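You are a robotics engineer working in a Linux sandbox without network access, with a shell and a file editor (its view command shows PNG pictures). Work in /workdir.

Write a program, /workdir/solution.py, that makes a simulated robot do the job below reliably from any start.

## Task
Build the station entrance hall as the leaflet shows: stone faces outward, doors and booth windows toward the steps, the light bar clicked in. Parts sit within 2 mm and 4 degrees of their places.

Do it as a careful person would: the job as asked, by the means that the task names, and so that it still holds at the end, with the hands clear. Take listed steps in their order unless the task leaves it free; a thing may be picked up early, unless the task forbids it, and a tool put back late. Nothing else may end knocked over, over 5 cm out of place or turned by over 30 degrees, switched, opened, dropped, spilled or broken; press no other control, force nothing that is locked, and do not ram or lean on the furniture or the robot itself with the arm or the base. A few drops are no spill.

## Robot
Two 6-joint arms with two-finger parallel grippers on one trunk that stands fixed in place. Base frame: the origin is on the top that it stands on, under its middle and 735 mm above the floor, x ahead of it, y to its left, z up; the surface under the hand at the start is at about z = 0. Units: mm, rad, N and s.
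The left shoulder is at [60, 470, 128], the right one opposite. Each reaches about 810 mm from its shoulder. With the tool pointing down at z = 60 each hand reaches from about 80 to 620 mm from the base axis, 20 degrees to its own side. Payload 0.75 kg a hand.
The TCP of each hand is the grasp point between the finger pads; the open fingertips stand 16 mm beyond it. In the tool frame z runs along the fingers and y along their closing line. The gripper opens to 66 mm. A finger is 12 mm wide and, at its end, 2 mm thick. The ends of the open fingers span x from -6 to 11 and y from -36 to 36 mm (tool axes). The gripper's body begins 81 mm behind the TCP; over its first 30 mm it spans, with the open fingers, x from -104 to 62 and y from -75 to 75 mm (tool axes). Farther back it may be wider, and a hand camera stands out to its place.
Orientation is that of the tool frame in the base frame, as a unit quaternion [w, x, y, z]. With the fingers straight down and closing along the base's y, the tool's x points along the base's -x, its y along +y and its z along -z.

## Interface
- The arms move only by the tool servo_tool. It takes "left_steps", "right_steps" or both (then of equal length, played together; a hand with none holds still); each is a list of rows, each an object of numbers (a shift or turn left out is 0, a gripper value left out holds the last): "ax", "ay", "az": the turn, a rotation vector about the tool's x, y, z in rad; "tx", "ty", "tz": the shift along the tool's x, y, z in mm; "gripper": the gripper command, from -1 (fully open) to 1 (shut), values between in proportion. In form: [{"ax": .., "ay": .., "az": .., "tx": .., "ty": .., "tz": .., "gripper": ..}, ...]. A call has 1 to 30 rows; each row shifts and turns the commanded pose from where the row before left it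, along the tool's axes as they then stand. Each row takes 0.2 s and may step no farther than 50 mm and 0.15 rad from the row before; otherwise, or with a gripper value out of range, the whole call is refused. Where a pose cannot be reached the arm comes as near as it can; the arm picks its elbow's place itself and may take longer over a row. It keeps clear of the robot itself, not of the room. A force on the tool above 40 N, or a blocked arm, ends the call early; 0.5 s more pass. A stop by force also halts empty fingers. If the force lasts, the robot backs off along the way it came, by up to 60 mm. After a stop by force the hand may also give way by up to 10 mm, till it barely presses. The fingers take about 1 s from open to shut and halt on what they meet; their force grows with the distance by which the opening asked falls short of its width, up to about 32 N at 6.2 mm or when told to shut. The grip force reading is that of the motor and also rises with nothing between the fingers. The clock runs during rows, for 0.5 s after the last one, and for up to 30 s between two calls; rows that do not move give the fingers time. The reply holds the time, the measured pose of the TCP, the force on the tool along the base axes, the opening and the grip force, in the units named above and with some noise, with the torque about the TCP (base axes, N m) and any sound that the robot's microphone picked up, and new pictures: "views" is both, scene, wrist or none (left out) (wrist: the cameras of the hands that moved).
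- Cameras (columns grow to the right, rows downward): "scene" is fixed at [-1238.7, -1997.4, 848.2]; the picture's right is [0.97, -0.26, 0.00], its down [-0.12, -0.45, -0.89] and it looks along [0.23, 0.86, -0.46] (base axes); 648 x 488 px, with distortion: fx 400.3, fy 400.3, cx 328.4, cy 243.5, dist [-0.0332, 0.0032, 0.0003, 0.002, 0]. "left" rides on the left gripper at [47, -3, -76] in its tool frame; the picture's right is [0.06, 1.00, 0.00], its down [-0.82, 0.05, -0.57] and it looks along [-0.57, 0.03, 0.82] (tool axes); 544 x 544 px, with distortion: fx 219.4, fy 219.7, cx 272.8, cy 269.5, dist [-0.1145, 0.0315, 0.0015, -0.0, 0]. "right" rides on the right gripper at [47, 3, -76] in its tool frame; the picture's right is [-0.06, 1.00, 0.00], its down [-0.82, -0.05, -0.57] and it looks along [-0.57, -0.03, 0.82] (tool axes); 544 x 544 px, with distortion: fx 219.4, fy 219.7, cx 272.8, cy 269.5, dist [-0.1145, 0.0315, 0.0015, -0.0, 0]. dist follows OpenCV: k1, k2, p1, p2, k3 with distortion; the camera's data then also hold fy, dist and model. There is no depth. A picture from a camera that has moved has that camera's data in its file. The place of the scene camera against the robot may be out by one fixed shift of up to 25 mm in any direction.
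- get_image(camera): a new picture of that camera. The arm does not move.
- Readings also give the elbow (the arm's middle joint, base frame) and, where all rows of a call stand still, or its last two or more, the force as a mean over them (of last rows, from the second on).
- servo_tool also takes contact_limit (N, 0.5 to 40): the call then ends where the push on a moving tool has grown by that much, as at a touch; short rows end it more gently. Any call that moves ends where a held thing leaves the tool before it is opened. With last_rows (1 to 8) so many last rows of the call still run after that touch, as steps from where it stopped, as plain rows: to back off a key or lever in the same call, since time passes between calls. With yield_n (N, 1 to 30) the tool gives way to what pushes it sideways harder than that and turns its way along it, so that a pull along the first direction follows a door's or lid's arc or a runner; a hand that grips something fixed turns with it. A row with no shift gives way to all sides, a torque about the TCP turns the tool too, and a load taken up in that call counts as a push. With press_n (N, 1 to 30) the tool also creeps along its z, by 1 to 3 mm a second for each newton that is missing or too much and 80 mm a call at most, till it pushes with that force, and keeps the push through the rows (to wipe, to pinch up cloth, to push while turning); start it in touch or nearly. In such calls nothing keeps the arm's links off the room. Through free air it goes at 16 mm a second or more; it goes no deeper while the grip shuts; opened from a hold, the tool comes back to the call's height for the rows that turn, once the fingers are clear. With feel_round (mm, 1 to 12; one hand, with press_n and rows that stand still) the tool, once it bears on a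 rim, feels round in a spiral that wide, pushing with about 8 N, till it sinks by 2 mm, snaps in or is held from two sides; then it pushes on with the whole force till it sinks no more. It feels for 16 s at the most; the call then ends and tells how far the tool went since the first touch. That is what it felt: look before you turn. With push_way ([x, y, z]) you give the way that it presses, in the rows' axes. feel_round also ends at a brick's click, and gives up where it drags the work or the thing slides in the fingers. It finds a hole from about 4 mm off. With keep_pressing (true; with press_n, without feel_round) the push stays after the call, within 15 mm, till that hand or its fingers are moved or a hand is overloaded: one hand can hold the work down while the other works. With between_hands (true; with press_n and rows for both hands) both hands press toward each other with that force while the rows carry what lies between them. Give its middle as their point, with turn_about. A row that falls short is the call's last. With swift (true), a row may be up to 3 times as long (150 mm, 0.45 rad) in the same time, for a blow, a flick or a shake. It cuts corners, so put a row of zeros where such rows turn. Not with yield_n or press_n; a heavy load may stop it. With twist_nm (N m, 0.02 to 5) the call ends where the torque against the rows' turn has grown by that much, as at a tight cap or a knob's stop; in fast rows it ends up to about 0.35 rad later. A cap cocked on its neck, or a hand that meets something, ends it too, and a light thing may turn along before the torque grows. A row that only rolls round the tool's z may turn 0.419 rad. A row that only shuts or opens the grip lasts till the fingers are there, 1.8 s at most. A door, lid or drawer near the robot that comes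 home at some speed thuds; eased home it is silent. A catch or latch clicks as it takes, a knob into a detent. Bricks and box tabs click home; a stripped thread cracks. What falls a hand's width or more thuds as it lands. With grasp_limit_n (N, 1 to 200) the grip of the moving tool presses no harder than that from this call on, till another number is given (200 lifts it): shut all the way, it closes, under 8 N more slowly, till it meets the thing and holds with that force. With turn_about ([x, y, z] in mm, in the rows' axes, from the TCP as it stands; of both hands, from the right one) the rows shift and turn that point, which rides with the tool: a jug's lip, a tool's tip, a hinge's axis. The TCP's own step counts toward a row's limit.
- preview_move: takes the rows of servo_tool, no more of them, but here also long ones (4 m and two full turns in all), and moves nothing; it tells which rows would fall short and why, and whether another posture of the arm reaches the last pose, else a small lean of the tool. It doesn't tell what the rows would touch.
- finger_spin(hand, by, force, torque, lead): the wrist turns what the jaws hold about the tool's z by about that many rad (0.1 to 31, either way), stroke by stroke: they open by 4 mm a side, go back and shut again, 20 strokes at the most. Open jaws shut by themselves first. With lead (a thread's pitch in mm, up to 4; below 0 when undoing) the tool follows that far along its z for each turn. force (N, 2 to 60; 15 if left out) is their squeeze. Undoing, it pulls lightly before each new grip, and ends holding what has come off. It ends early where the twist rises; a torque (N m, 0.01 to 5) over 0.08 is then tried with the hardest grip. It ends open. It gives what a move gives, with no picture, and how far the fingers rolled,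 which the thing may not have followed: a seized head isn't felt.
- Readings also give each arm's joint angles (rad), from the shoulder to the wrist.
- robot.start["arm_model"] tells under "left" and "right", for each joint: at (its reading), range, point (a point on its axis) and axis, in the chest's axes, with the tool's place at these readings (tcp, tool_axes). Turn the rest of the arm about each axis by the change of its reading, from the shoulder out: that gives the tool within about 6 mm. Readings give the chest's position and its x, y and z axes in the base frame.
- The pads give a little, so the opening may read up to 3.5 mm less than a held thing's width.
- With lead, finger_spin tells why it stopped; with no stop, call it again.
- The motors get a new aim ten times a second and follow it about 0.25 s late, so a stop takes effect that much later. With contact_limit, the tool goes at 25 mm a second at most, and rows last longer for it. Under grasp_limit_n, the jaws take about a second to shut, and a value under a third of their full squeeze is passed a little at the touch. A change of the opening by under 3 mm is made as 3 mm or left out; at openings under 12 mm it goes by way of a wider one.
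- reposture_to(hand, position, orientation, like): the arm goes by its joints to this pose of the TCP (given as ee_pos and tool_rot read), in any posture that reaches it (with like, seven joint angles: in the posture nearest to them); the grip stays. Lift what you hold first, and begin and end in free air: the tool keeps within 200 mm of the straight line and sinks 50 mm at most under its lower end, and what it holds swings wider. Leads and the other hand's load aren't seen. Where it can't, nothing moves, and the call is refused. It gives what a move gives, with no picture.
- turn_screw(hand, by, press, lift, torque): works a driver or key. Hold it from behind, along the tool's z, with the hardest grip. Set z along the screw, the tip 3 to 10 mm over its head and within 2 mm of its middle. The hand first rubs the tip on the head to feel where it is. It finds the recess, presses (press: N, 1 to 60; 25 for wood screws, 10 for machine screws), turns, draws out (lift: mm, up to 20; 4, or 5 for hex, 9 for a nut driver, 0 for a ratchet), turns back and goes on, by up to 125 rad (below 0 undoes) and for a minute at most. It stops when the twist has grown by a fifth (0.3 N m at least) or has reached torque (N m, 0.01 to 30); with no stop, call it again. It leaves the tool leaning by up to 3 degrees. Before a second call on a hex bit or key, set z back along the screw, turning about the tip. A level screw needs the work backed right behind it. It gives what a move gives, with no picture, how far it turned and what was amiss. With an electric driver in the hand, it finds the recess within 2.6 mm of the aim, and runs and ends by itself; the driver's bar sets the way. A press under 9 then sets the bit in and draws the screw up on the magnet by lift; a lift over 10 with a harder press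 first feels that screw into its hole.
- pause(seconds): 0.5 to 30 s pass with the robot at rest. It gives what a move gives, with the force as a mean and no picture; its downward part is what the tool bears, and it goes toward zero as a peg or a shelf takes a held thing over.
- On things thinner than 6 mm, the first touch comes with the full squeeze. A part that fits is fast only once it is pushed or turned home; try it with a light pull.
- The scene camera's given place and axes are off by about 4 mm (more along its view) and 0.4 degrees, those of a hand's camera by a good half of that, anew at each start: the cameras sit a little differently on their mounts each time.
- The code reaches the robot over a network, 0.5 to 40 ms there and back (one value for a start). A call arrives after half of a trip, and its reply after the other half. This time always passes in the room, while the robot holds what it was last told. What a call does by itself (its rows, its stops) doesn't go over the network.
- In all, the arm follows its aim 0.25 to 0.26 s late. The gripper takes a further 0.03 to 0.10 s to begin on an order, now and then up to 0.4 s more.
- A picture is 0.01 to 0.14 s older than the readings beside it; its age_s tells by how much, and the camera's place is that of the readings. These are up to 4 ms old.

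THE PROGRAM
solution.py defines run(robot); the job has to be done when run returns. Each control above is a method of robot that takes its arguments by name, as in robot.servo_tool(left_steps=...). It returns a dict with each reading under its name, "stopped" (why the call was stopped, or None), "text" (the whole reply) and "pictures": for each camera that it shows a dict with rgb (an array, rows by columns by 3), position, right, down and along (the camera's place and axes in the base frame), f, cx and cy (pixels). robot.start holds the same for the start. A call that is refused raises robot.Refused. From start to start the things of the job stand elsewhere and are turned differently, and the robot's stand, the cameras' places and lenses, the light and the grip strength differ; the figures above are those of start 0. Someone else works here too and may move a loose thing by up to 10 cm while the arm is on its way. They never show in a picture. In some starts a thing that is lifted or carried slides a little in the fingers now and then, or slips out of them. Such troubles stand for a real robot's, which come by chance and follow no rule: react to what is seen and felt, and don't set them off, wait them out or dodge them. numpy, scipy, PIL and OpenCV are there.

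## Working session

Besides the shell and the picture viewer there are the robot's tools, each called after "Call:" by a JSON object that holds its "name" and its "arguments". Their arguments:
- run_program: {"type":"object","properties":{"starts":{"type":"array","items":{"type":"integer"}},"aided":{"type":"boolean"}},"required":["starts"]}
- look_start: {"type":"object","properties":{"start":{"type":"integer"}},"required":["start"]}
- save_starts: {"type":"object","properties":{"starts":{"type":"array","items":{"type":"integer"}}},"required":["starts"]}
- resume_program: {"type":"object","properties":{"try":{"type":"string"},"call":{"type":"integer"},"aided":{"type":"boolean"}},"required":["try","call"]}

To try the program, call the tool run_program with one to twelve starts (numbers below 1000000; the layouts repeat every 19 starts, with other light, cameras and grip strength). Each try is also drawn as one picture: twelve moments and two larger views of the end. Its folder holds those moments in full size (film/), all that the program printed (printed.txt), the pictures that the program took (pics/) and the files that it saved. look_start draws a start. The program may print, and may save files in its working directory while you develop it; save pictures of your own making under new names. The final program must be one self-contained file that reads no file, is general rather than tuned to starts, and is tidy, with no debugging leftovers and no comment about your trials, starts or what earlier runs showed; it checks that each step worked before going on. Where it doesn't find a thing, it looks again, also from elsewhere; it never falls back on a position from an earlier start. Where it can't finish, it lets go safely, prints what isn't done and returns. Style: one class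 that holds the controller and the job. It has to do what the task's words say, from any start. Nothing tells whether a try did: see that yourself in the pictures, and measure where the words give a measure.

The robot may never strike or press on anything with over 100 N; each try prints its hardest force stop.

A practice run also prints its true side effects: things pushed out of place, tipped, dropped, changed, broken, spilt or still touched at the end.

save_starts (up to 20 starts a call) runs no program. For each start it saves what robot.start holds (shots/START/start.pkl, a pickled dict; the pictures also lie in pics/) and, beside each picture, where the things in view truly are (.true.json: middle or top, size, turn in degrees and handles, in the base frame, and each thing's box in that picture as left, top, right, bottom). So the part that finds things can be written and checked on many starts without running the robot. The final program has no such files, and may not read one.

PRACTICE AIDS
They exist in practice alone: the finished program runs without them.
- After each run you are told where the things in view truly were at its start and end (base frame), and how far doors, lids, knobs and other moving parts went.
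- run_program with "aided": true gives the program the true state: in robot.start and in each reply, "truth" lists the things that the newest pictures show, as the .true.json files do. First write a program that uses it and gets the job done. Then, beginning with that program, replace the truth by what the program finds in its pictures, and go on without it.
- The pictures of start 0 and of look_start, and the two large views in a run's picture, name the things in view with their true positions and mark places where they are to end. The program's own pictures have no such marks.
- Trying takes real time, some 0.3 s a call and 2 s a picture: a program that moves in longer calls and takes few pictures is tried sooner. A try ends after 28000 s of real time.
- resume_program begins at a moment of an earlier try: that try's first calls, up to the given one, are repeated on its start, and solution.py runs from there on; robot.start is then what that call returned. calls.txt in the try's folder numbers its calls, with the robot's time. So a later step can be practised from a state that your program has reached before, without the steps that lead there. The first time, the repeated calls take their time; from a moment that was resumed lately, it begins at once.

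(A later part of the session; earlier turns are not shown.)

View /workdir/tmp/m.png

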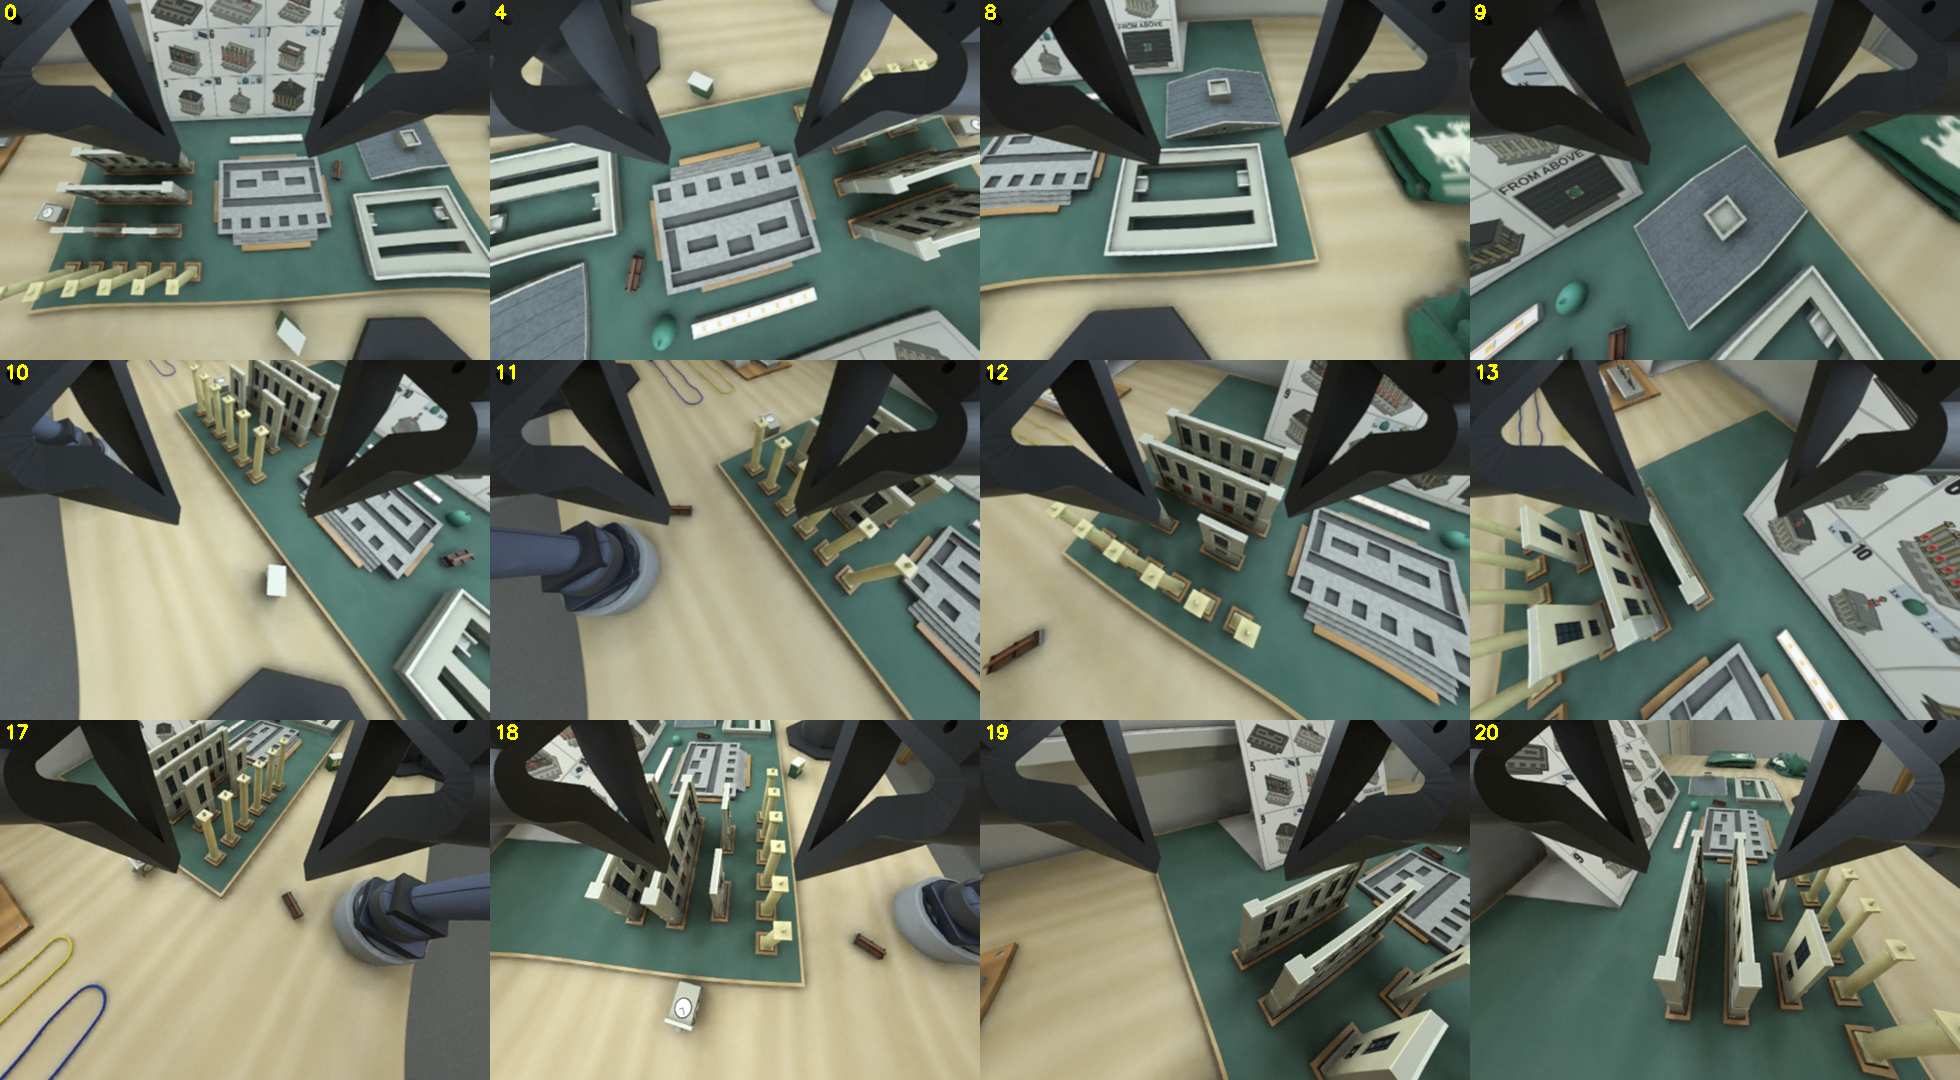

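Call:
{"name": "run_program", "arguments": {"starts": [0,1,2,3,4,5,6,7,8,9], "aided": true}}

```text
start 0: the program ran to its end; ended at 78 s after 67 calls; force stops 0; side effects: none; picture: runs/016_start0/film.png
truly, at the start (base frame, mm): window wall middle [405.0, 35.0, 59.0], turned -90.0 degrees; door wall middle [350.0, 35.0, 59.0], turned -90.0 degrees; short side wall middle [295.0, 85.0, 59.0], turned -90.0 degrees; double bench middle [133.0, 17.0, 9.0], turned 179.0 degrees; short side wall middle [295.0, -15.0, 59.0], turned -90.0 degrees; ticket booth middle [229.0, -152.0, 27.0], turned 142.0 degrees; column middle [235.0, 135.0, 62.0], turned -90.0 degrees; column middle [235.0, 95.0, 62.0], turned -90.0 degrees; column middle [235.0, 55.0, 62.0], turned -90.0 degrees; column middle [235.0, 15.0, 62.0], turned -90.0 degrees; column middle [235.0, -25.0, 62.0], turned -90.0 degrees; column middle [235.0, -65.0, 62.0], turned -90.0 degrees; ceiling frame middle [275.0, -435.0, 20.0], turned -90.0 degrees; gabled roof middle [430.0, -450.0, 31.0], turned -90.0 degrees; clock turret middle [469.0, -153.0, 31.0], turned 145.0 degrees; dome middle [475.0, -312.0, 24.0], turned -90.0 degrees
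truly, at the end (base frame, mm): window wall middle [405.0, 35.0, 59.0], turned -90.0 degrees; door wall middle [350.0, 35.0, 59.0], turned -90.0 degrees; short side wall middle [295.0, 85.0, 59.0], turned -90.0 degrees; short side wall middle [295.0, -15.0, 59.0], turned -90.0 degrees; double bench middle [218.0, -311.0, 18.0], turned 143.0 degrees; ticket booth middle [229.0, -152.0, 27.0], turned 142.0 degrees; column middle [235.0, 135.0, 62.0], turned -90.0 degrees; column middle [235.0, 95.0, 62.0], turned -90.0 degrees; column middle [235.0, 55.0, 62.0], turned -90.0 degrees; column middle [235.0, 15.0, 62.0], turned -90.0 degrees; column middle [235.0, -25.0, 62.0], turned -90.0 degrees; column middle [235.0, -65.0, 62.0], turned -90.0 degrees; ceiling frame middle [275.0, -435.0, 20.0], turned -90.0 degrees; gabled roof middle [430.0, -450.0, 31.0], turned -90.0 degrees; clock turret middle [469.0, -153.0, 31.0], turned 145.0 degrees; dome middle [475.0, -312.0, 24.0], turned -90.0 degrees

start 1: the program ran to its end; ended at 81 s after 68 calls; force stops 0; side effects: none; picture: runs/016_start1/film.png
truly, at the start (base frame, mm): window wall middle [405.0, 35.0, 59.0], turned -90.0 degrees; door wall middle [350.0, 35.0, 59.0], turned -90.0 degrees; short side wall middle [295.0, 85.0, 59.0], turned -90.0 degrees; double bench middle [451.0, 42.0, 18.0], turned -148.0 degrees; short side wall middle [295.0, -15.0, 59.0], turned -90.0 degrees; double bench middle [221.0, -244.0, 18.0], turned -32.0 degrees; ticket booth middle [132.0, -203.0, 18.0], turned 57.0 degrees; column middle [235.0, 135.0, 62.0], turned -90.0 degrees; column middle [235.0, 95.0, 62.0], turned -90.0 degrees; column middle [235.0, 55.0, 62.0], turned -90.0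 degrees; column middle [235.0, 15.0, 62.0], turned -90.0 degrees; column middle [235.0, -25.0, 62.0], turned -90.0 degrees; column middle [235.0, -65.0, 62.0], turned -90.0 degrees; ceiling frame middle [283.0, -474.0, 20.0], turned 93.0 degrees; gabled roof middle [474.0, -539.0, 31.0], turned -40.0 degrees; clock turret middle [312.0, -70.0, 31.0], turned -68.0 degrees
truly, at the end (base frame, mm): window wall middle [405.0, 35.0, 59.0], turned -90.0 degrees; door wall middle [350.0, 35.0, 59.0], turned -90.0 degrees; short side wall middle [295.0, 85.0, 59.0], turned -90.0 degrees; double bench middle [451.0, 42.0, 18.0], turned -148.0 degrees; short side wall middle [295.0, -15.0, 59.0], turned -90.0 degrees; double bench middle [221.0, -244.0, 18.0], turned -32.0 degrees; ticket booth middle [132.0, -203.0, 18.0], turned 57.0 degrees; column middle [235.0, 135.0, 62.0], turned -90.0 degrees; column middle [235.0, 95.0, 62.0], turned -90.0 degrees; column middle [235.0, 55.0, 62.0], turned -90.0 degrees; column middle [235.0, 15.0, 62.0], turned -90.0 degrees; column middle [235.0, -25.0, 62.0], turned -90.0 degrees; column middle [235.0, -65.0, 62.0], turned -90.0 degrees; ceiling frame middle [283.0, -474.0, 20.0], turned 93.0 degrees; gabled roof middle [474.0, -539.0, 31.0], turned -40.0 degrees; clock turret middle [312.0, -70.0, 31.0], turned -68.0 degrees

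start 2: the program ran to its end; ended at 77 s after 67 calls; force stops 0; side effects: none; picture: runs/016_start2/film.png
truly, at the start (base frame, mm): window wall middle [405.0, 35.0, 59.0], turned -90.0 degrees; door wall middle [350.0, 35.0, 59.0], turned -90.0 degrees; short side wall middle [295.0, 85.0, 59.0], turned -90.0 degrees; double bench middle [183.0, -33.0, 15.0], turned -16.0 degrees; short side wall middle [295.0, -15.0, 59.0], turned -90.0 degrees; double bench middle [140.0, -228.0, 9.0], turned 58.0 degrees; ticket booth middle [55.0, -101.0, 18.0], turned -177.0 degrees; column middle [235.0, 135.0, 62.0], turned -90.0 degrees; column middle [235.0, 95.0, 62.0], turned -90.0 degrees; column middle [235.0, 55.0, 62.0], turned -90.0 degrees; column middle [235.0, 15.0, 62.0], turned -90.0 degrees; column middle [235.0, -25.0, 62.0], turned -90.0 degrees; column middle [235.0, -65.0, 62.0], turned -90.0 degrees; ceiling frame middle [268.0, -415.0, 20.0], turned 77.0 degrees; gabled roof middle [430.0, -450.0, 31.0], turned -90.0 degrees; clock turret middle [467.0, 52.0, 31.0], turned -75.0 degrees
truly, at the end (base frame, mm): window wall middle [405.0, 35.0, 59.0], turned -90.0 degrees; door wall middle [350.0, 35.0, 59.0], turned -90.0 degrees; short side wall middle [295.0, 85.0, 59.0], turned -90.0 degrees; double bench middle [183.0, -33.0, 15.0], turned -16.0 degrees; short side wall middle [295.0, -15.0, 59.0], turned -90.0 degrees; double bench middle [140.0, -228.0, 9.0], turned 58.0 degrees; ticket booth middle [55.0, -101.0, 18.0], turned -177.0 degrees; column middle [235.0, 135.0, 62.0], turned -90.0 degrees; column middle [235.0, 95.0, 62.0], turned -90.0 degrees; column middle [235.0, 55.0, 62.0], turned -90.0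 degrees; column middle [235.0, 15.0, 62.0], turned -90.0 degrees; column middle [235.0, -25.0, 62.0], turned -90.0 degrees; column middle [235.0, -65.0, 62.0], turned -90.0 degrees; ceiling frame middle [268.0, -415.0, 20.0], turned 77.0 degrees; gabled roof middle [430.0, -450.0, 31.0], turned -90.0 degrees; clock turret middle [467.0, 52.0, 31.0], turned -75.0 degrees

start 3: the program ran to its end; ended at 78 s after 67 calls; force stops 0; side effects: none; picture: runs/016_start3/film.png
truly, at the start (base frame, mm): window wall middle [405.0, 35.0, 59.0], turned -90.0 degrees; door wall middle [350.0, 35.0, 59.0], turned -90.0 degrees; short side wall middle [295.0, 85.0, 59.0], turned -90.0 degrees; double bench middle [152.0, -70.0, 9.0], turned 110.0 degrees; short side wall middle [295.0, -15.0, 59.0], turned -90.0 degrees; double bench middle [218.0, -293.0, 18.0], turned -105.0 degrees; ticket booth middle [247.0, -118.0, 27.0], turned 96.0 degrees; column middle [235.0, 135.0, 62.0], turned -90.0 degrees; column middle [235.0, 95.0, 62.0], turned -90.0 degrees; column middle [235.0, 55.0, 62.0], turned -90.0 degrees; column middle [235.0, 15.0, 62.0], turned -90.0 degrees; column middle [235.0, -25.0, 62.0], turned -90.0 degrees; column middle [235.0, -65.0, 62.0], turned -90.0 degrees; ceiling frame middle [274.0, -512.0, 20.0], turned -88.0 degrees; gabled roof middle [431.0, -429.0, 31.0], turned -96.0 degrees; clock turret middle [150.0, -149.0, 13.0], turned -178.0 degrees
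truly, at the end (base frame, mm): window wall middle [405.0, 35.0, 59.0], turned -90.0 degrees; door wall middle [350.0, 35.0, 59.0], turned -90.0 degrees; short side wall middle [295.0, 85.0, 59.0], turned -90.0 degrees; double bench middle [152.0, -70.0, 9.0], turned 110.0 degrees; short side wall middle [295.0, -15.0, 59.0], turned -90.0 degrees; double bench middle [218.0, -293.0, 18.0], turned -105.0 degrees; ticket booth middle [247.0, -118.0, 27.0], turned 96.0 degrees; column middle [235.0, 135.0, 62.0], turned -90.0 degrees; column middle [235.0, 95.0, 62.0], turned -90.0 degrees; column middle [235.0, 55.0, 62.0], turned -90.0 degrees; column middle [235.0, 15.0, 62.0], turned -90.0 degrees; column middle [235.0, -25.0, 62.0], turned -90.0 degrees; column middle [235.0, -65.0, 62.0], turned -90.0 degrees; ceiling frame middle [274.0, -512.0, 20.0], turned -88.0 degrees; gabled roof middle [431.0, -429.0, 31.0], turned -96.0 degrees; clock turret middle [150.0, -149.0, 13.0], turned -178.0 degrees

start 4: the program ran to its end; ended at 76 s after 67 calls; force stops 0; side effects: none; picture: runs/016_start4/film.png
truly, at the start (base frame, mm): window wall middle [405.0, 35.0, 59.0], turned -90.0 degrees; door wall middle [350.0, 35.0, 59.0], turned -90.0 degrees; short side wall middle [295.0, 85.0, 59.0], turned -90.0 degrees; double bench middle [203.0, -104.0, 18.0], turned -15.0 degrees; short side wall middle [295.0, -15.0, 59.0], turned -90.0 degrees; double bench middle [101.0, -236.0, 9.0], turned 109.0 degrees; ticket booth middle [194.0, 2.0, 27.0], turned 107.0 degrees; column middle [235.0, 135.0, 62.0], turned -90.0 degrees; column middle [235.0, 95.0, 62.0], turned -90.0 degrees; column middle [235.0, 55.0, 62.0], turned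 -90.0 degrees; column middle [235.0, 15.0, 62.0], turned -90.0 degrees; column middle [235.0, -25.0, 62.0], turned -90.0 degrees; column middle [235.0, -65.0, 62.0], turned -90.0 degrees; ceiling frame middle [259.0, -412.0, 20.0], turned 104.0 degrees; gabled roof middle [430.0, -450.0, 31.0], turned -90.0 degrees; clock turret middle [475.0, -82.0, 31.0], turned -90.0 degrees
truly, at the end (base frame, mm): window wall middle [405.0, 35.0, 59.0], turned -90.0 degrees; door wall middle [350.0, 35.0, 59.0], turned -90.0 degrees; short side wall middle [295.0, 85.0, 59.0], turned -90.0 degrees; double bench middle [203.0, -104.0, 18.0], turned -15.0 degrees; short side wall middle [295.0, -15.0, 59.0], turned -90.0 degrees; double bench middle [101.0, -236.0, 9.0], turned 109.0 degrees; ticket booth middle [194.0, 2.0, 27.0], turned 107.0 degrees; column middle [235.0, 135.0, 62.0], turned -90.0 degrees; column middle [235.0, 95.0, 62.0], turned -90.0 degrees; column middle [235.0, 55.0, 62.0], turned -90.0 degrees; column middle [235.0, 15.0, 62.0], turned -90.0 degrees; column middle [235.0, -25.0, 62.0], turned -90.0 degrees; column middle [235.0, -65.0, 62.0], turned -90.0 degrees; ceiling frame middle [259.0, -412.0, 20.0], turned 104.0 degrees; gabled roof middle [430.0, -450.0, 31.0], turned -90.0 degrees; clock turret middle [475.0, -82.0, 31.0], turned -90.0 degrees

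start 5: the program ran to its end; ended at 76 s after 67 calls; force stops 0; side effects: none; picture: runs/016_start5/film.png
truly, at the start (base frame, mm): window wall middle [405.0, 35.0, 59.0], turned -90.0 degrees; door wall middle [350.0, 35.0, 59.0], turned -90.0 degrees; short side wall middle [295.0, 85.0, 59.0], turned -90.0 degrees; double bench middle [234.0, -189.0, 18.0], turned -17.0 degrees; short side wall middle [295.0, -15.0, 59.0], turned -90.0 degrees; ticket booth middle [135.0, -196.0, 18.0], turned 55.0 degrees; column middle [235.0, 135.0, 62.0], turned -90.0 degrees; column middle [235.0, 95.0, 62.0], turned -90.0 degrees; column middle [235.0, 55.0, 62.0], turned -90.0 degrees; column middle [235.0, 15.0, 62.0], turned -90.0 degrees; column middle [235.0, -25.0, 62.0], turned -90.0 degrees; column middle [235.0, -65.0, 62.0], turned -90.0 degrees; ceiling frame middle [275.0, -435.0, 20.0], turned -90.0 degrees; gabled roof middle [430.0, -450.0, 31.0], turned -90.0 degrees; clock turret middle [460.0, -40.0, 31.0], turned -108.0 degrees; dome middle [177.0, -377.0, 19.0], turned 14.0 degrees
truly, at the end (base frame, mm): window wall middle [405.0, 35.0, 59.0], turned -90.0 degrees; door wall middle [350.0, 35.0, 59.0], turned -90.0 degrees; short side wall middle [295.0, 85.0, 59.0], turned -90.0 degrees; double bench middle [234.0, -189.0, 18.0], turned -17.0 degrees; short side wall middle [295.0, -15.0, 59.0], turned -90.0 degrees; double bench middle [83.0, -240.0, 9.0], turned -100.0 degrees; ticket booth middle [135.0, -196.0, 18.0], turned 55.0 degrees; column middle [235.0, 135.0, 62.0], turned -90.0 degrees; column middle [235.0, 95.0, 62.0], turned -90.0 degrees; column middle [235.0, 55.0, 62.0], turned -90.0 degrees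; column middle [235.0, 15.0, 62.0], turned -90.0 degrees; column middle [235.0, -25.0, 62.0], turned -90.0 degrees; column middle [235.0, -65.0, 62.0], turned -90.0 degrees; ceiling frame middle [275.0, -435.0, 20.0], turned -90.0 degrees; gabled roof middle [430.0, -450.0, 31.0], turned -90.0 degrees; clock turret middle [460.0, -40.0, 31.0], turned -108.0 degrees

start 6: the program ran to its end; ended at 76 s after 67 calls; force stops 0; side effects: none; picture: runs/016_start6/film.png
truly, at the start (base frame, mm): window wall middle [405.0, 35.0, 59.0], turned -90.0 degrees; door wall middle [350.0, 35.0, 59.0], turned -90.0 degrees; short side wall middle [295.0, 85.0, 59.0], turned -90.0 degrees; double bench middle [192.0, -39.0, 18.0], turned -38.0 degrees; short side wall middle [295.0, -15.0, 59.0], turned -90.0 degrees; double bench middle [128.0, -246.0, 9.0], turned 111.0 degrees; ticket booth middle [132.0, -129.0, 18.0], turned -55.0 degrees; column middle [235.0, 135.0, 62.0], turned -90.0 degrees; column middle [235.0, 95.0, 62.0], turned -90.0 degrees; column middle [235.0, 55.0, 62.0], turned -90.0 degrees; column middle [235.0, 15.0, 62.0], turned -90.0 degrees; column middle [235.0, -25.0, 62.0], turned -90.0 degrees; column middle [235.0, -65.0, 62.0], turned -90.0 degrees; ceiling frame middle [275.0, -435.0, 20.0], turned -90.0 degrees; gabled roof middle [414.0, -446.0, 31.0], turned -90.0 degrees; clock turret middle [454.0, 111.0, 31.0], turned 90.0 degrees
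truly, at the end (base frame, mm): window wall middle [405.0, 35.0, 59.0], turned -90.0 degrees; door wall middle [350.0, 35.0, 59.0], turned -90.0 degrees; short side wall middle [295.0, 85.0, 59.0], turned -90.0 degrees; double bench middle [192.0, -39.0, 18.0], turned -38.0 degrees; short side wall middle [295.0, -15.0, 59.0], turned -90.0 degrees; double bench middle [128.0, -246.0, 9.0], turned 111.0 degrees; ticket booth middle [132.0, -129.0, 18.0], turned -55.0 degrees; column middle [235.0, 135.0, 62.0], turned -90.0 degrees; column middle [235.0, 95.0, 62.0], turned -90.0 degrees; column middle [235.0, 55.0, 62.0], turned -90.0 degrees; column middle [235.0, 15.0, 62.0], turned -90.0 degrees; column middle [235.0, -25.0, 62.0], turned -90.0 degrees; column middle [235.0, -65.0, 62.0], turned -90.0 degrees; ceiling frame middle [275.0, -435.0, 20.0], turned -90.0 degrees; gabled roof middle [414.0, -446.0, 31.0], turned -90.0 degrees; clock turret middle [454.0, 111.0, 31.0], turned 90.0 degrees

start 7: the program ran to its end; ended at 78 s after 67 calls; force stops 0; side effects: none; picture: runs/016_start7/film.png
truly, at the start (base frame, mm): window wall middle [405.0, 35.0, 59.0], turned -90.0 degrees; door wall middle [350.0, 35.0, 59.0], turned -90.0 degrees; short side wall middle [295.0, 85.0, 59.0], turned -90.0 degrees; double bench middle [194.0, 69.0, 18.0], turned 83.0 degrees; short side wall middle [295.0, -15.0, 59.0], turned -90.0 degrees; ticket booth middle [194.0, -198.0, 27.0], turned -55.0 degrees; column middle [235.0, 135.0, 62.0], turned -90.0 degrees; column middle [235.0, 95.0, 62.0], turned -90.0 degrees; column middle [235.0, 55.0, 62.0], turned -90.0 degrees; column middle [235.0, 15.0, 62.0], turned -90.0 degrees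; column middle [235.0, -25.0, 62.0], turned -90.0 degrees; column middle [235.0, -65.0, 62.0], turned -90.0 degrees; ceiling frame middle [270.0, -517.0, 20.0], turned -88.0 degrees; gabled roof middle [430.0, -450.0, 31.0], turned -90.0 degrees; clock turret middle [475.0, -82.0, 31.0], turned -90.0 degrees; light bar middle [458.0, -200.0, 13.0], turned -90.0 degrees
truly, at the end (base frame, mm): window wall middle [405.0, 35.0, 59.0], turned -90.0 degrees; door wall middle [350.0, 35.0, 59.0], turned -90.0 degrees; short side wall middle [295.0, 85.0, 59.0], turned -90.0 degrees; double bench middle [194.0, 69.0, 18.0], turned 83.0 degrees; short side wall middle [295.0, -15.0, 59.0], turned -90.0 degrees; double bench middle [110.0, -233.0, 9.0], turned 25.0 degrees; ticket booth middle [194.0, -198.0, 27.0], turned -55.0 degrees; column middle [235.0, 135.0, 62.0], turned -90.0 degrees; column middle [235.0, 95.0, 62.0], turned -90.0 degrees; column middle [235.0, 55.0, 62.0], turned -90.0 degrees; column middle [235.0, 15.0, 62.0], turned -90.0 degrees; column middle [235.0, -25.0, 62.0], turned -90.0 degrees; column middle [235.0, -65.0, 62.0], turned -90.0 degrees; ceiling frame middle [270.0, -517.0, 20.0], turned -88.0 degrees; gabled roof middle [430.0, -450.0, 31.0], turned -90.0 degrees; clock turret middle [475.0, -82.0, 31.0], turned -90.0 degrees

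start 8: the program ran to its end; ended at 78 s after 67 calls; force stops 0; side effects: none; picture: runs/016_start8/film.png
truly, at the start (base frame, mm): window wall middle [405.0, 35.0, 59.0], turned -90.0 degrees; door wall middle [350.0, 35.0, 59.0], turned -90.0 degrees; short side wall middle [295.0, 85.0, 59.0], turned -90.0 degrees; double bench middle [164.0, -172.0, 7.0], turned 114.0 degrees; short side wall middle [295.0, -15.0, 59.0], turned -90.0 degrees; double bench middle [138.0, -361.0, 9.0], turned -14.0 degrees; ticket booth middle [107.0, -132.0, 18.0], turned 67.0 degrees; column middle [235.0, 135.0, 62.0], turned -90.0 degrees; column middle [235.0, 95.0, 62.0], turned -90.0 degrees; column middle [235.0, 55.0, 62.0], turned -90.0 degrees; column middle [235.0, 15.0, 62.0], turned -90.0 degrees; column middle [235.0, -25.0, 62.0], turned -90.0 degrees; column middle [235.0, -65.0, 62.0], turned -90.0 degrees; ceiling frame middle [275.0, -435.0, 20.0], turned -90.0 degrees; gabled roof middle [430.0, -450.0, 31.0], turned -90.0 degrees; clock turret middle [165.0, 16.0, 13.0], turned 11.0 degrees
truly, at the end (base frame, mm): window wall middle [405.0, 35.0, 59.0], turned -90.0 degrees; door wall middle [350.0, 35.0, 59.0], turned -90.0 degrees; short side wall middle [295.0, 85.0, 59.0], turned -90.0 degrees; double bench middle [164.0, -172.0, 7.0], turned 114.0 degrees; short side wall middle [295.0, -15.0, 59.0], turned -90.0 degrees; double bench middle [138.0, -361.0, 9.0], turned -14.0 degrees; ticket booth middle [107.0, -132.0, 18.0], turned 67.0 degrees; column middle [235.0, 135.0, 62.0], turned -90.0 degrees; column middle [235.0, 95.0, 62.0], turned -90.0 degrees; column middle [235.0, 55.0, 62.0], turned -90.0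 degrees; column middle [235.0, 15.0, 62.0], turned -90.0 degrees; column middle [235.0, -25.0, 62.0], turned -90.0 degrees; column middle [235.0, -65.0, 62.0], turned -90.0 degrees; ceiling frame middle [275.0, -435.0, 20.0], turned -90.0 degrees; gabled roof middle [430.0, -450.0, 31.0], turned -90.0 degrees; clock turret middle [165.0, 16.0, 13.0], turned 11.0 degrees

start 9: the program ran to its end; ended at 76 s after 67 calls; force stops 0; side effects: none; picture: runs/016_start9/film.png
truly, at the start (base frame, mm): window wall middle [405.0, 35.0, 59.0], turned -90.0 degrees; door wall middle [350.0, 35.0, 59.0], turned -90.0 degrees; short side wall middle [295.0, 85.0, 59.0], turned -90.0 degrees; double bench middle [196.0, 52.0, 18.0], turned 21.0 degrees; short side wall middle [295.0, -15.0, 59.0], turned -90.0 degrees; double bench middle [110.0, -238.0, 9.0], turned -152.0 degrees; ticket booth middle [159.0, -10.0, 16.0], turned -165.0 degrees; column middle [235.0, 135.0, 62.0], turned -90.0 degrees; column middle [235.0, 95.0, 62.0], turned -90.0 degrees; column middle [235.0, 55.0, 62.0], turned -90.0 degrees; column middle [235.0, 15.0, 62.0], turned -90.0 degrees; column middle [235.0, -25.0, 62.0], turned -90.0 degrees; column middle [235.0, -65.0, 62.0], turned -90.0 degrees; ceiling frame middle [275.0, -435.0, 20.0], turned -90.0 degrees; gabled roof middle [457.0, -493.0, 31.0], turned 2.0 degrees; clock turret middle [467.0, -29.0, 31.0], turned -60.0 degrees
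truly, at the end (base frame, mm): window wall middle [405.0, 35.0, 59.0], turned -90.0 degrees; door wall middle [350.0, 35.0, 59.0], turned -90.0 degrees; short side wall middle [295.0, 85.0, 59.0], turned -90.0 degrees; double bench middle [196.0, 52.0, 18.0], turned 21.0 degrees; short side wall middle [295.0, -15.0, 59.0], turned -90.0 degrees; double bench middle [110.0, -238.0, 9.0], turned -152.0 degrees; ticket booth middle [159.0, -10.0, 16.0], turned -165.0 degrees; column middle [235.0, 135.0, 62.0], turned -90.0 degrees; column middle [235.0, 95.0, 62.0], turned -90.0 degrees; column middle [235.0, 55.0, 62.0], turned -90.0 degrees; column middle [235.0, 15.0, 62.0], turned -90.0 degrees; column middle [235.0, -25.0, 62.0], turned -90.0 degrees; column middle [235.0, -65.0, 62.0], turned -90.0 degrees; ceiling frame middle [275.0, -435.0, 20.0], turned -90.0 degrees; gabled roof middle [457.0, -493.0, 31.0], turned 2.0 degrees; clock turret middle [467.0, -29.0, 31.0], turned -60.0 degrees
```

Call:
{"name": "run_program", "arguments": {"starts": [10,11,12,13,15,16,17,18], "aided": true}}

```text
start 10: the program ran to its end; ended at 75 s after 67 calls; force stops 0; side effects: none; picture: runs/017_start10/film.png
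truly, at the start (base frame, mm): window wall middle [405.0, 35.0, 59.0], turned -90.0 degrees; door wall middle [350.0, 35.0, 59.0], turned -90.0 degrees; short side wall middle [295.0, 85.0, 59.0], turned -90.0 degrees; double bench middle [151.0, -40.0, 9.0], turned 2.0 degrees; short side wall middle [295.0, -15.0, 59.0], turned -90.0 degrees; double bench middle [115.0, -336.0, 9.0], turned -47.0 degrees; ticket booth middle [117.0, 28.0, 18.0], turned -178.0 degrees; column middle [235.0, 135.0, 62.0], turned -90.0 degrees; column middle [235.0, 95.0, 62.0], turned -90.0 degrees; column middle [235.0, 55.0, 62.0], turned -90.0 degrees; column middle [235.0, 15.0, 62.0], turned -90.0 degrees; column middle [235.0, -25.0, 62.0], turned -90.0 degrees; column middle [235.0, -65.0, 62.0], turned -90.0 degrees; ceiling frame middle [275.0, -435.0, 20.0], turned -90.0 degrees; gabled roof middle [430.0, -450.0, 31.0], turned -90.0 degrees; clock turret middle [474.0, -186.0, 31.0], turned -12.0 degrees
truly, at the end (base frame, mm): window wall middle [405.0, 35.0, 59.0], turned -90.0 degrees; door wall middle [350.0, 35.0, 59.0], turned -90.0 degrees; short side wall middle [295.0, 85.0, 59.0], turned -90.0 degrees; double bench middle [151.0, -40.0, 9.0], turned 2.0 degrees; short side wall middle [295.0, -15.0, 59.0], turned -90.0 degrees; double bench middle [115.0, -336.0, 9.0], turned -47.0 degrees; ticket booth middle [117.0, 28.0, 18.0], turned -178.0 degrees; column middle [235.0, 135.0, 62.0], turned -90.0 degrees; column middle [235.0, 95.0, 62.0], turned -90.0 degrees; column middle [235.0, 55.0, 62.0], turned -90.0 degrees; column middle [235.0, 15.0, 62.0], turned -90.0 degrees; column middle [235.0, -25.0, 62.0], turned -90.0 degrees; column middle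 [235.0, -65.0, 62.0], turned -90.0 degrees; ceiling frame middle [275.0, -435.0, 20.0], turned -90.0 degrees; gabled roof middle [430.0, -450.0, 31.0], turned -90.0 degrees; clock turret middle [474.0, -186.0, 31.0], turned -12.0 degrees

start 11: the program ran to its end; ended at 77 s after 67 calls; force stops 0; side effects: none; picture: runs/017_start11/film.png
truly, at the start (base frame, mm): window wall middle [405.0, 35.0, 59.0], turned -90.0 degrees; door wall middle [350.0, 35.0, 59.0], turned -90.0 degrees; short side wall middle [295.0, 85.0, 59.0], turned -90.0 degrees; short side wall middle [295.0, -15.0, 59.0], turned -90.0 degrees; double bench middle [50.0, -244.0, 9.0], turned -114.0 degrees; ticket booth middle [150.0, -131.0, 18.0], turned 122.0 degrees; column middle [235.0, 135.0, 62.0], turned -90.0 degrees; column middle [235.0, 95.0, 62.0], turned -90.0 degrees; column middle [235.0, 55.0, 62.0], turned -90.0 degrees; column middle [235.0, 15.0, 62.0], turned -90.0 degrees; column middle [235.0, -25.0, 62.0], turned -90.0 degrees; column middle [235.0, -65.0, 62.0], turned -90.0 degrees; ceiling frame middle [275.0, -435.0, 20.0], turned -90.0 degrees; gabled roof middle [430.0, -450.0, 31.0], turned -90.0 degrees; clock turret middle [475.0, -50.0, 31.0], turned 176.0 degrees; dome middle [449.0, -331.0, 24.0], turned 57.0 degrees
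truly, at the end (base frame, mm): window wall middle [405.0, 35.0, 59.0], turned -90.0 degrees; door wall middle [350.0, 35.0, 59.0], turned -90.0 degrees; short side wall middle [295.0, 85.0, 59.0], turned -90.0 degrees; double bench middle [123.0, -59.0, 9.0], turned 51.0 degrees; short side wall middle [295.0, -15.0, 59.0], turned -90.0 degrees; double bench middle [50.0, -244.0, 9.0], turned -114.0 degrees; ticket booth middle [150.0, -131.0, 18.0], turned 122.0 degrees; column middle [235.0, 135.0, 62.0], turned -90.0 degrees; column middle [235.0, 95.0, 62.0], turned -90.0 degrees; column middle [235.0, 55.0, 62.0], turned -90.0 degrees; column middle [235.0, 15.0, 62.0], turned -90.0 degrees; column middle [235.0, -25.0, 62.0], turned -90.0 degrees; column middle [235.0, -65.0, 62.0], turned -90.0 degrees; ceiling frame middle [275.0, -435.0, 20.0], turned -90.0 degrees; gabled roof middle [430.0, -450.0, 31.0], turned -90.0 degrees; clock turret middle [475.0, -50.0, 31.0], turned 176.0 degrees

start 12: the program ran to its end; ended at 80 s after 68 calls; force stops 0; side effects: none; picture: runs/017_start12/film.png
truly, at the start (base frame, mm): window wall middle [405.0, 35.0, 59.0], turned -90.0 degrees; door wall middle [350.0, 35.0, 59.0], turned -90.0 degrees; short side wall middle [295.0, 85.0, 59.0], turned -90.0 degrees; double bench middle [283.0, 176.0, 18.0], turned 7.0 degrees; short side wall middle [295.0, -15.0, 59.0], turned -90.0 degrees; double bench middle [418.0, -356.0, 18.0], turned -171.0 degrees; ticket booth middle [199.0, -63.0, 27.0], turned -76.0 degrees; column middle [235.0, 135.0, 62.0], turned -90.0 degrees; column middle [235.0, 95.0, 62.0], turned -90.0 degrees; column middle [235.0, 55.0, 62.0], turned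 -90.0 degrees; column middle [235.0, 15.0, 62.0], turned -90.0 degrees; column middle [235.0, -25.0, 62.0], turned -90.0 degrees; column middle [235.0, -65.0, 62.0], turned -90.0 degrees; ceiling frame middle [275.0, -435.0, 20.0], turned -90.0 degrees; gabled roof middle [477.0, -533.0, 31.0], turned 160.0 degrees; clock turret middle [397.0, 160.0, 31.0], turned 3.0 degrees
truly, at the end (base frame, mm): window wall middle [405.0, 35.0, 59.0], turned -90.0 degrees; door wall middle [350.0, 35.0, 59.0], turned -90.0 degrees; short side wall middle [295.0, 85.0, 59.0], turned -90.0 degrees; double bench middle [283.0, 176.0, 18.0], turned 7.0 degrees; short side wall middle [295.0, -15.0, 59.0], turned -90.0 degrees; double bench middle [418.0, -356.0, 18.0], turned -171.0 degrees; ticket booth middle [199.0, -63.0, 27.0], turned -76.0 degrees; column middle [235.0, 135.0, 62.0], turned -90.0 degrees; column middle [235.0, 95.0, 62.0], turned -90.0 degrees; column middle [235.0, 55.0, 62.0], turned -90.0 degrees; column middle [235.0, 15.0, 62.0], turned -90.0 degrees; column middle [235.0, -25.0, 62.0], turned -90.0 degrees; column middle [235.0, -65.0, 62.0], turned -90.0 degrees; ceiling frame middle [275.0, -435.0, 20.0], turned -90.0 degrees; gabled roof middle [477.0, -533.0, 31.0], turned 160.0 degrees; clock turret middle [397.0, 160.0, 31.0], turned 3.0 degrees

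start 13: the program ran to its end; ended at 78 s after 67 calls; force stops 0; side effects: none; picture: runs/017_start13/film.png
truly, at the start (base frame, mm): window wall middle [405.0, -65.0, 59.0], turned -90.0 degrees; door wall middle [350.0, -65.0, 59.0], turned -90.0 degrees; short side wall middle [295.0, -15.0, 59.0], turned -90.0 degrees; double bench middle [153.0, -215.0, 9.0], turned 120.0 degrees; short side wall middle [295.0, -115.0, 59.0], turned -90.0 degrees; double bench middle [178.0, -330.0, 14.0], turned 50.0 degrees; ticket booth middle [161.0, -280.0, 18.0], turned -56.0 degrees; column middle [235.0, 35.0, 62.0], turned -90.0 degrees; column middle [235.0, -5.0, 62.0], turned -90.0 degrees; column middle [235.0, -45.0, 62.0], turned -90.0 degrees; column middle [235.0, -85.0, 62.0], turned -90.0 degrees; column middle [235.0, -125.0, 62.0], turned -90.0 degrees; column middle [235.0, -165.0, 62.0], turned -90.0 degrees; ceiling frame middle [275.0, -535.0, 20.0], turned -90.0 degrees; gabled roof middle [430.0, -550.0, 31.0], turned -90.0 degrees; clock turret middle [313.0, 122.0, 22.0], turned 66.0 degrees
truly, at the end (base frame, mm): window wall middle [405.0, -65.0, 59.0], turned -90.0 degrees; door wall middle [350.0, -65.0, 59.0], turned -90.0 degrees; short side wall middle [295.0, -15.0, 59.0], turned -90.0 degrees; double bench middle [153.0, -215.0, 9.0], turned 120.0 degrees; short side wall middle [295.0, -115.0, 59.0], turned -90.0 degrees; double bench middle [178.0, -330.0, 14.0], turned 50.0 degrees; ticket booth middle [161.0, -280.0, 18.0], turned -56.0 degrees; column middle [235.0, 35.0, 62.0], turned -90.0 degrees; column middle [235.0, -5.0, 62.0], turned -90.0 degrees; column middle [235.0, -45.0, 62.0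], turned -90.0 degrees; column middle [235.0, -85.0, 62.0], turned -90.0 degrees; column middle [235.0, -125.0, 62.0], turned -90.0 degrees; column middle [235.0, -165.0, 62.0], turned -90.0 degrees; ceiling frame middle [275.0, -535.0, 20.0], turned -90.0 degrees; gabled roof middle [430.0, -550.0, 31.0], turned -90.0 degrees; dome middle [475.0, -412.0, 24.0], turned -90.0 degrees

start 15: the program ran to its end; ended at 77 s after 67 calls; force stops 0; side effects: none; picture: runs/017_start15/film.png
truly, at the start (base frame, mm): window wall middle [405.0, -65.0, 59.0], turned -90.0 degrees; door wall middle [350.0, -65.0, 59.0], turned -90.0 degrees; short side wall middle [295.0, -15.0, 59.0], turned -90.0 degrees; short side wall middle [295.0, -115.0, 59.0], turned -90.0 degrees; ticket booth middle [146.0, -249.0, 18.0], turned -76.0 degrees; column middle [235.0, 35.0, 62.0], turned -90.0 degrees; column middle [235.0, -5.0, 62.0], turned -90.0 degrees; column middle [235.0, -45.0, 62.0], turned -90.0 degrees; column middle [235.0, -85.0, 62.0], turned -90.0 degrees; column middle [235.0, -125.0, 62.0], turned -90.0 degrees; column middle [235.0, -165.0, 62.0], turned -90.0 degrees; ceiling frame middle [247.0, -516.0, 20.0], turned -107.0 degrees; gabled roof middle [430.0, -550.0, 31.0], turned -90.0 degrees; clock turret middle [444.0, -112.0, 31.0], turned 25.0 degrees; dome middle [475.0, -412.0, 24.0], turned -90.0 degrees; light bar middle [458.0, -300.0, 13.0], turned -90.0 degrees
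truly, at the end (base frame, mm): window wall middle [405.0, -65.0, 59.0], turned -90.0 degrees; door wall middle [350.0, -65.0, 59.0], turned -90.0 degrees; short side wall middle [295.0, -15.0, 59.0], turned -90.0 degrees; short side wall middle [295.0, -115.0, 59.0], turned -90.0 degrees; double bench middle [144.0, -328.0, 9.0], turned 99.0 degrees; ticket booth middle [146.0, -249.0, 18.0], turned -76.0 degrees; column middle [235.0, 35.0, 62.0], turned -90.0 degrees; column middle [235.0, -5.0, 62.0], turned -90.0 degrees; column middle [235.0, -45.0, 62.0], turned -90.0 degrees; column middle [235.0, -85.0, 62.0], turned -90.0 degrees; column middle [235.0, -125.0, 62.0], turned -90.0 degrees; column middle [235.0, -165.0, 62.0], turned -90.0 degrees; ceiling frame middle [247.0, -516.0, 20.0], turned -107.0 degrees; gabled roof middle [430.0, -550.0, 31.0], turned -90.0 degrees; clock turret middle [444.0, -112.0, 31.0], turned 25.0 degrees; dome middle [475.0, -412.0, 24.0], turned -90.0 degrees

start 16: the program ran to its end; ended at 77 s after 67 calls; force stops 0; side effects: none; picture: runs/017_start16/film.png
truly, at the start (base frame, mm): window wall middle [405.0, 35.0, 59.0], turned -90.0 degrees; door wall middle [350.0, 35.0, 59.0], turned -90.0 degrees; short side wall middle [295.0, 85.0, 59.0], turned -90.0 degrees; short side wall middle [295.0, -15.0, 59.0], turned -90.0 degrees; double bench middle [181.0, -413.0, 15.0], turned 0.0 degrees; ticket booth middle [129.0, -177.0, 18.0], turned 51.0 degrees; column middle [235.0, 135.0, 62.0], turned -90.0 degrees; column middle [235.0, 95.0, 62.0], turned -90.0 degrees; column middle [235.0, 55.0, 62.0], turned -90.0 degrees; column middle [235.0, 15.0, 62.0], turned -90.0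 degrees; column middle [235.0, -25.0, 62.0], turned -90.0 degrees; column middle [235.0, -65.0, 62.0], turned -90.0 degrees; ceiling frame middle [275.0, -435.0, 20.0], turned -90.0 degrees; gabled roof middle [430.0, -450.0, 31.0], turned -90.0 degrees; clock turret middle [285.0, -72.0, 31.0], turned -81.0 degrees; dome middle [440.0, -332.0, 24.0], turned -14.0 degrees
truly, at the end (base frame, mm): window wall middle [405.0, 35.0, 59.0], turned -90.0 degrees; door wall middle [350.0, 35.0, 59.0], turned -90.0 degrees; short side wall middle [295.0, 85.0, 59.0], turned -90.0 degrees; double bench middle [66.0, 107.0, 9.0], turned 58.0 degrees; short side wall middle [295.0, -15.0, 59.0], turned -90.0 degrees; double bench middle [181.0, -413.0, 15.0], turned 0.0 degrees; ticket booth middle [129.0, -177.0, 18.0], turned 51.0 degrees; column middle [235.0, 135.0, 62.0], turned -90.0 degrees; column middle [235.0, 95.0, 62.0], turned -90.0 degrees; column middle [235.0, 55.0, 62.0], turned -90.0 degrees; column middle [235.0, -25.0, 62.0], turned -90.0 degrees; column middle [235.0, -65.0, 62.0], turned -90.0 degrees; ceiling frame middle [275.0, -435.0, 20.0], turned -90.0 degrees; gabled roof middle [430.0, -450.0, 31.0], turned -90.0 degrees; clock turret middle [285.0, -72.0, 31.0], turned -81.0 degrees; dome middle [440.0, -332.0, 24.0], turned -14.0 degrees

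start 17: the program ran to its end; ended at 76 s after 67 calls; force stops 0; side effects: none; picture: runs/017_start17/film.png
truly, at the start (base frame, mm): window wall middle [405.0, 35.0, 59.0], turned -90.0 degrees; door wall middle [350.0, 35.0, 59.0], turned -90.0 degrees; short side wall middle [295.0, 85.0, 59.0], turned -90.0 degrees; double bench middle [111.0, -97.0, 9.0], turned 179.0 degrees; short side wall middle [295.0, -15.0, 59.0], turned -90.0 degrees; ticket booth middle [448.0, 41.0, 27.0], turned -40.0 degrees; column middle [235.0, 135.0, 62.0], turned -90.0 degrees; column middle [235.0, 95.0, 62.0], turned -90.0 degrees; column middle [235.0, 55.0, 62.0], turned -90.0 degrees; column middle [235.0, 15.0, 62.0], turned -90.0 degrees; column middle [235.0, -25.0, 62.0], turned -90.0 degrees; column middle [235.0, -65.0, 62.0], turned -90.0 degrees; ceiling frame middle [275.0, -435.0, 20.0], turned -90.0 degrees; gabled roof middle [456.0, -531.0, 31.0], turned 155.0 degrees; clock turret middle [366.0, 173.0, 31.0], turned 158.0 degrees; dome middle [231.0, -314.0, 24.0], turned -10.0 degrees
truly, at the end (base frame, mm): window wall middle [405.0, 35.0, 59.0], turned -90.0 degrees; door wall middle [350.0, 35.0, 59.0], turned -90.0 degrees; short side wall middle [295.0, 85.0, 59.0], turned -90.0 degrees; double bench middle [111.0, -97.0, 9.0], turned 179.0 degrees; short side wall middle [295.0, -15.0, 59.0], turned -90.0 degrees; double bench middle [103.0, -359.0, 9.0], turned -26.0 degrees; ticket booth middle [448.0, 41.0, 27.0], turned -40.0 degrees; column middle [235.0, 135.0, 62.0], turned -90.0 degrees; column middle [235.0, 95.0, 62.0], turned -90.0 degrees; column middle [235.0, 55.0, 62.0], turned -90.0 degrees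; column middle [235.0, 15.0, 62.0], turned -90.0 degrees; column middle [235.0, -25.0, 62.0], turned -90.0 degrees; column middle [235.0, -65.0, 62.0], turned -90.0 degrees; ceiling frame middle [275.0, -435.0, 20.0], turned -90.0 degrees; gabled roof middle [456.0, -531.0, 31.0], turned 155.0 degrees; clock turret middle [366.0, 173.0, 31.0], turned 158.0 degrees

start 18: the program ran to its end; ended at 81 s after 68 calls; force stops 0; side effects: none; picture: runs/017_start18/film.png
truly, at the start (base frame, mm): window wall middle [405.0, 35.0, 59.0], turned -90.0 degrees; door wall middle [350.0, 35.0, 59.0], turned -90.0 degrees; short side wall middle [295.0, 85.0, 59.0], turned -90.0 degrees; double bench middle [166.0, -71.0, 9.0], turned -88.0 degrees; short side wall middle [295.0, -15.0, 59.0], turned -90.0 degrees; double bench middle [97.0, -328.0, 9.0], turned 103.0 degrees; ticket booth middle [105.0, -74.0, 18.0], turned -54.0 degrees; column middle [235.0, 135.0, 62.0], turned -90.0 degrees; column middle [235.0, 95.0, 62.0], turned -90.0 degrees; column middle [235.0, 55.0, 62.0], turned -90.0 degrees; column middle [235.0, 15.0, 62.0], turned -90.0 degrees; column middle [235.0, -25.0, 62.0], turned -90.0 degrees; column middle [235.0, -65.0, 62.0], turned -90.0 degrees; ceiling frame middle [275.0, -435.0, 20.0], turned -90.0 degrees; gabled roof middle [430.0, -450.0, 31.0], turned -90.0 degrees; clock turret middle [459.0, -76.0, 31.0], turned -180.0 degrees
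truly, at the end (base frame, mm): window wall middle [405.0, 35.0, 59.0], turned -90.0 degrees; door wall middle [350.0, 35.0, 59.0], turned -90.0 degrees; short side wall middle [295.0, 85.0, 59.0], turned -90.0 degrees; double bench middle [166.0, -71.0, 9.0], turned -88.0 degrees; short side wall middle [295.0, -15.0, 59.0], turned -90.0 degrees; double bench middle [97.0, -328.0, 9.0], turned 103.0 degrees; ticket booth middle [105.0, -74.0, 18.0], turned -54.0 degrees; column middle [235.0, 135.0, 62.0], turned -90.0 degrees; column middle [235.0, 95.0, 62.0], turned -90.0 degrees; column middle [235.0, 55.0, 62.0], turned -90.0 degrees; column middle [235.0, 15.0, 62.0], turned -90.0 degrees; column middle [235.0, -25.0, 62.0], turned -90.0 degrees; column middle [235.0, -65.0, 62.0], turned -90.0 degrees; ceiling frame middle [275.0, -435.0, 20.0], turned -90.0 degrees; gabled roof middle [430.0, -450.0, 31.0], turned -90.0 degrees; clock turret middle [459.0, -76.0, 31.0], turned -180.0 degrees
```

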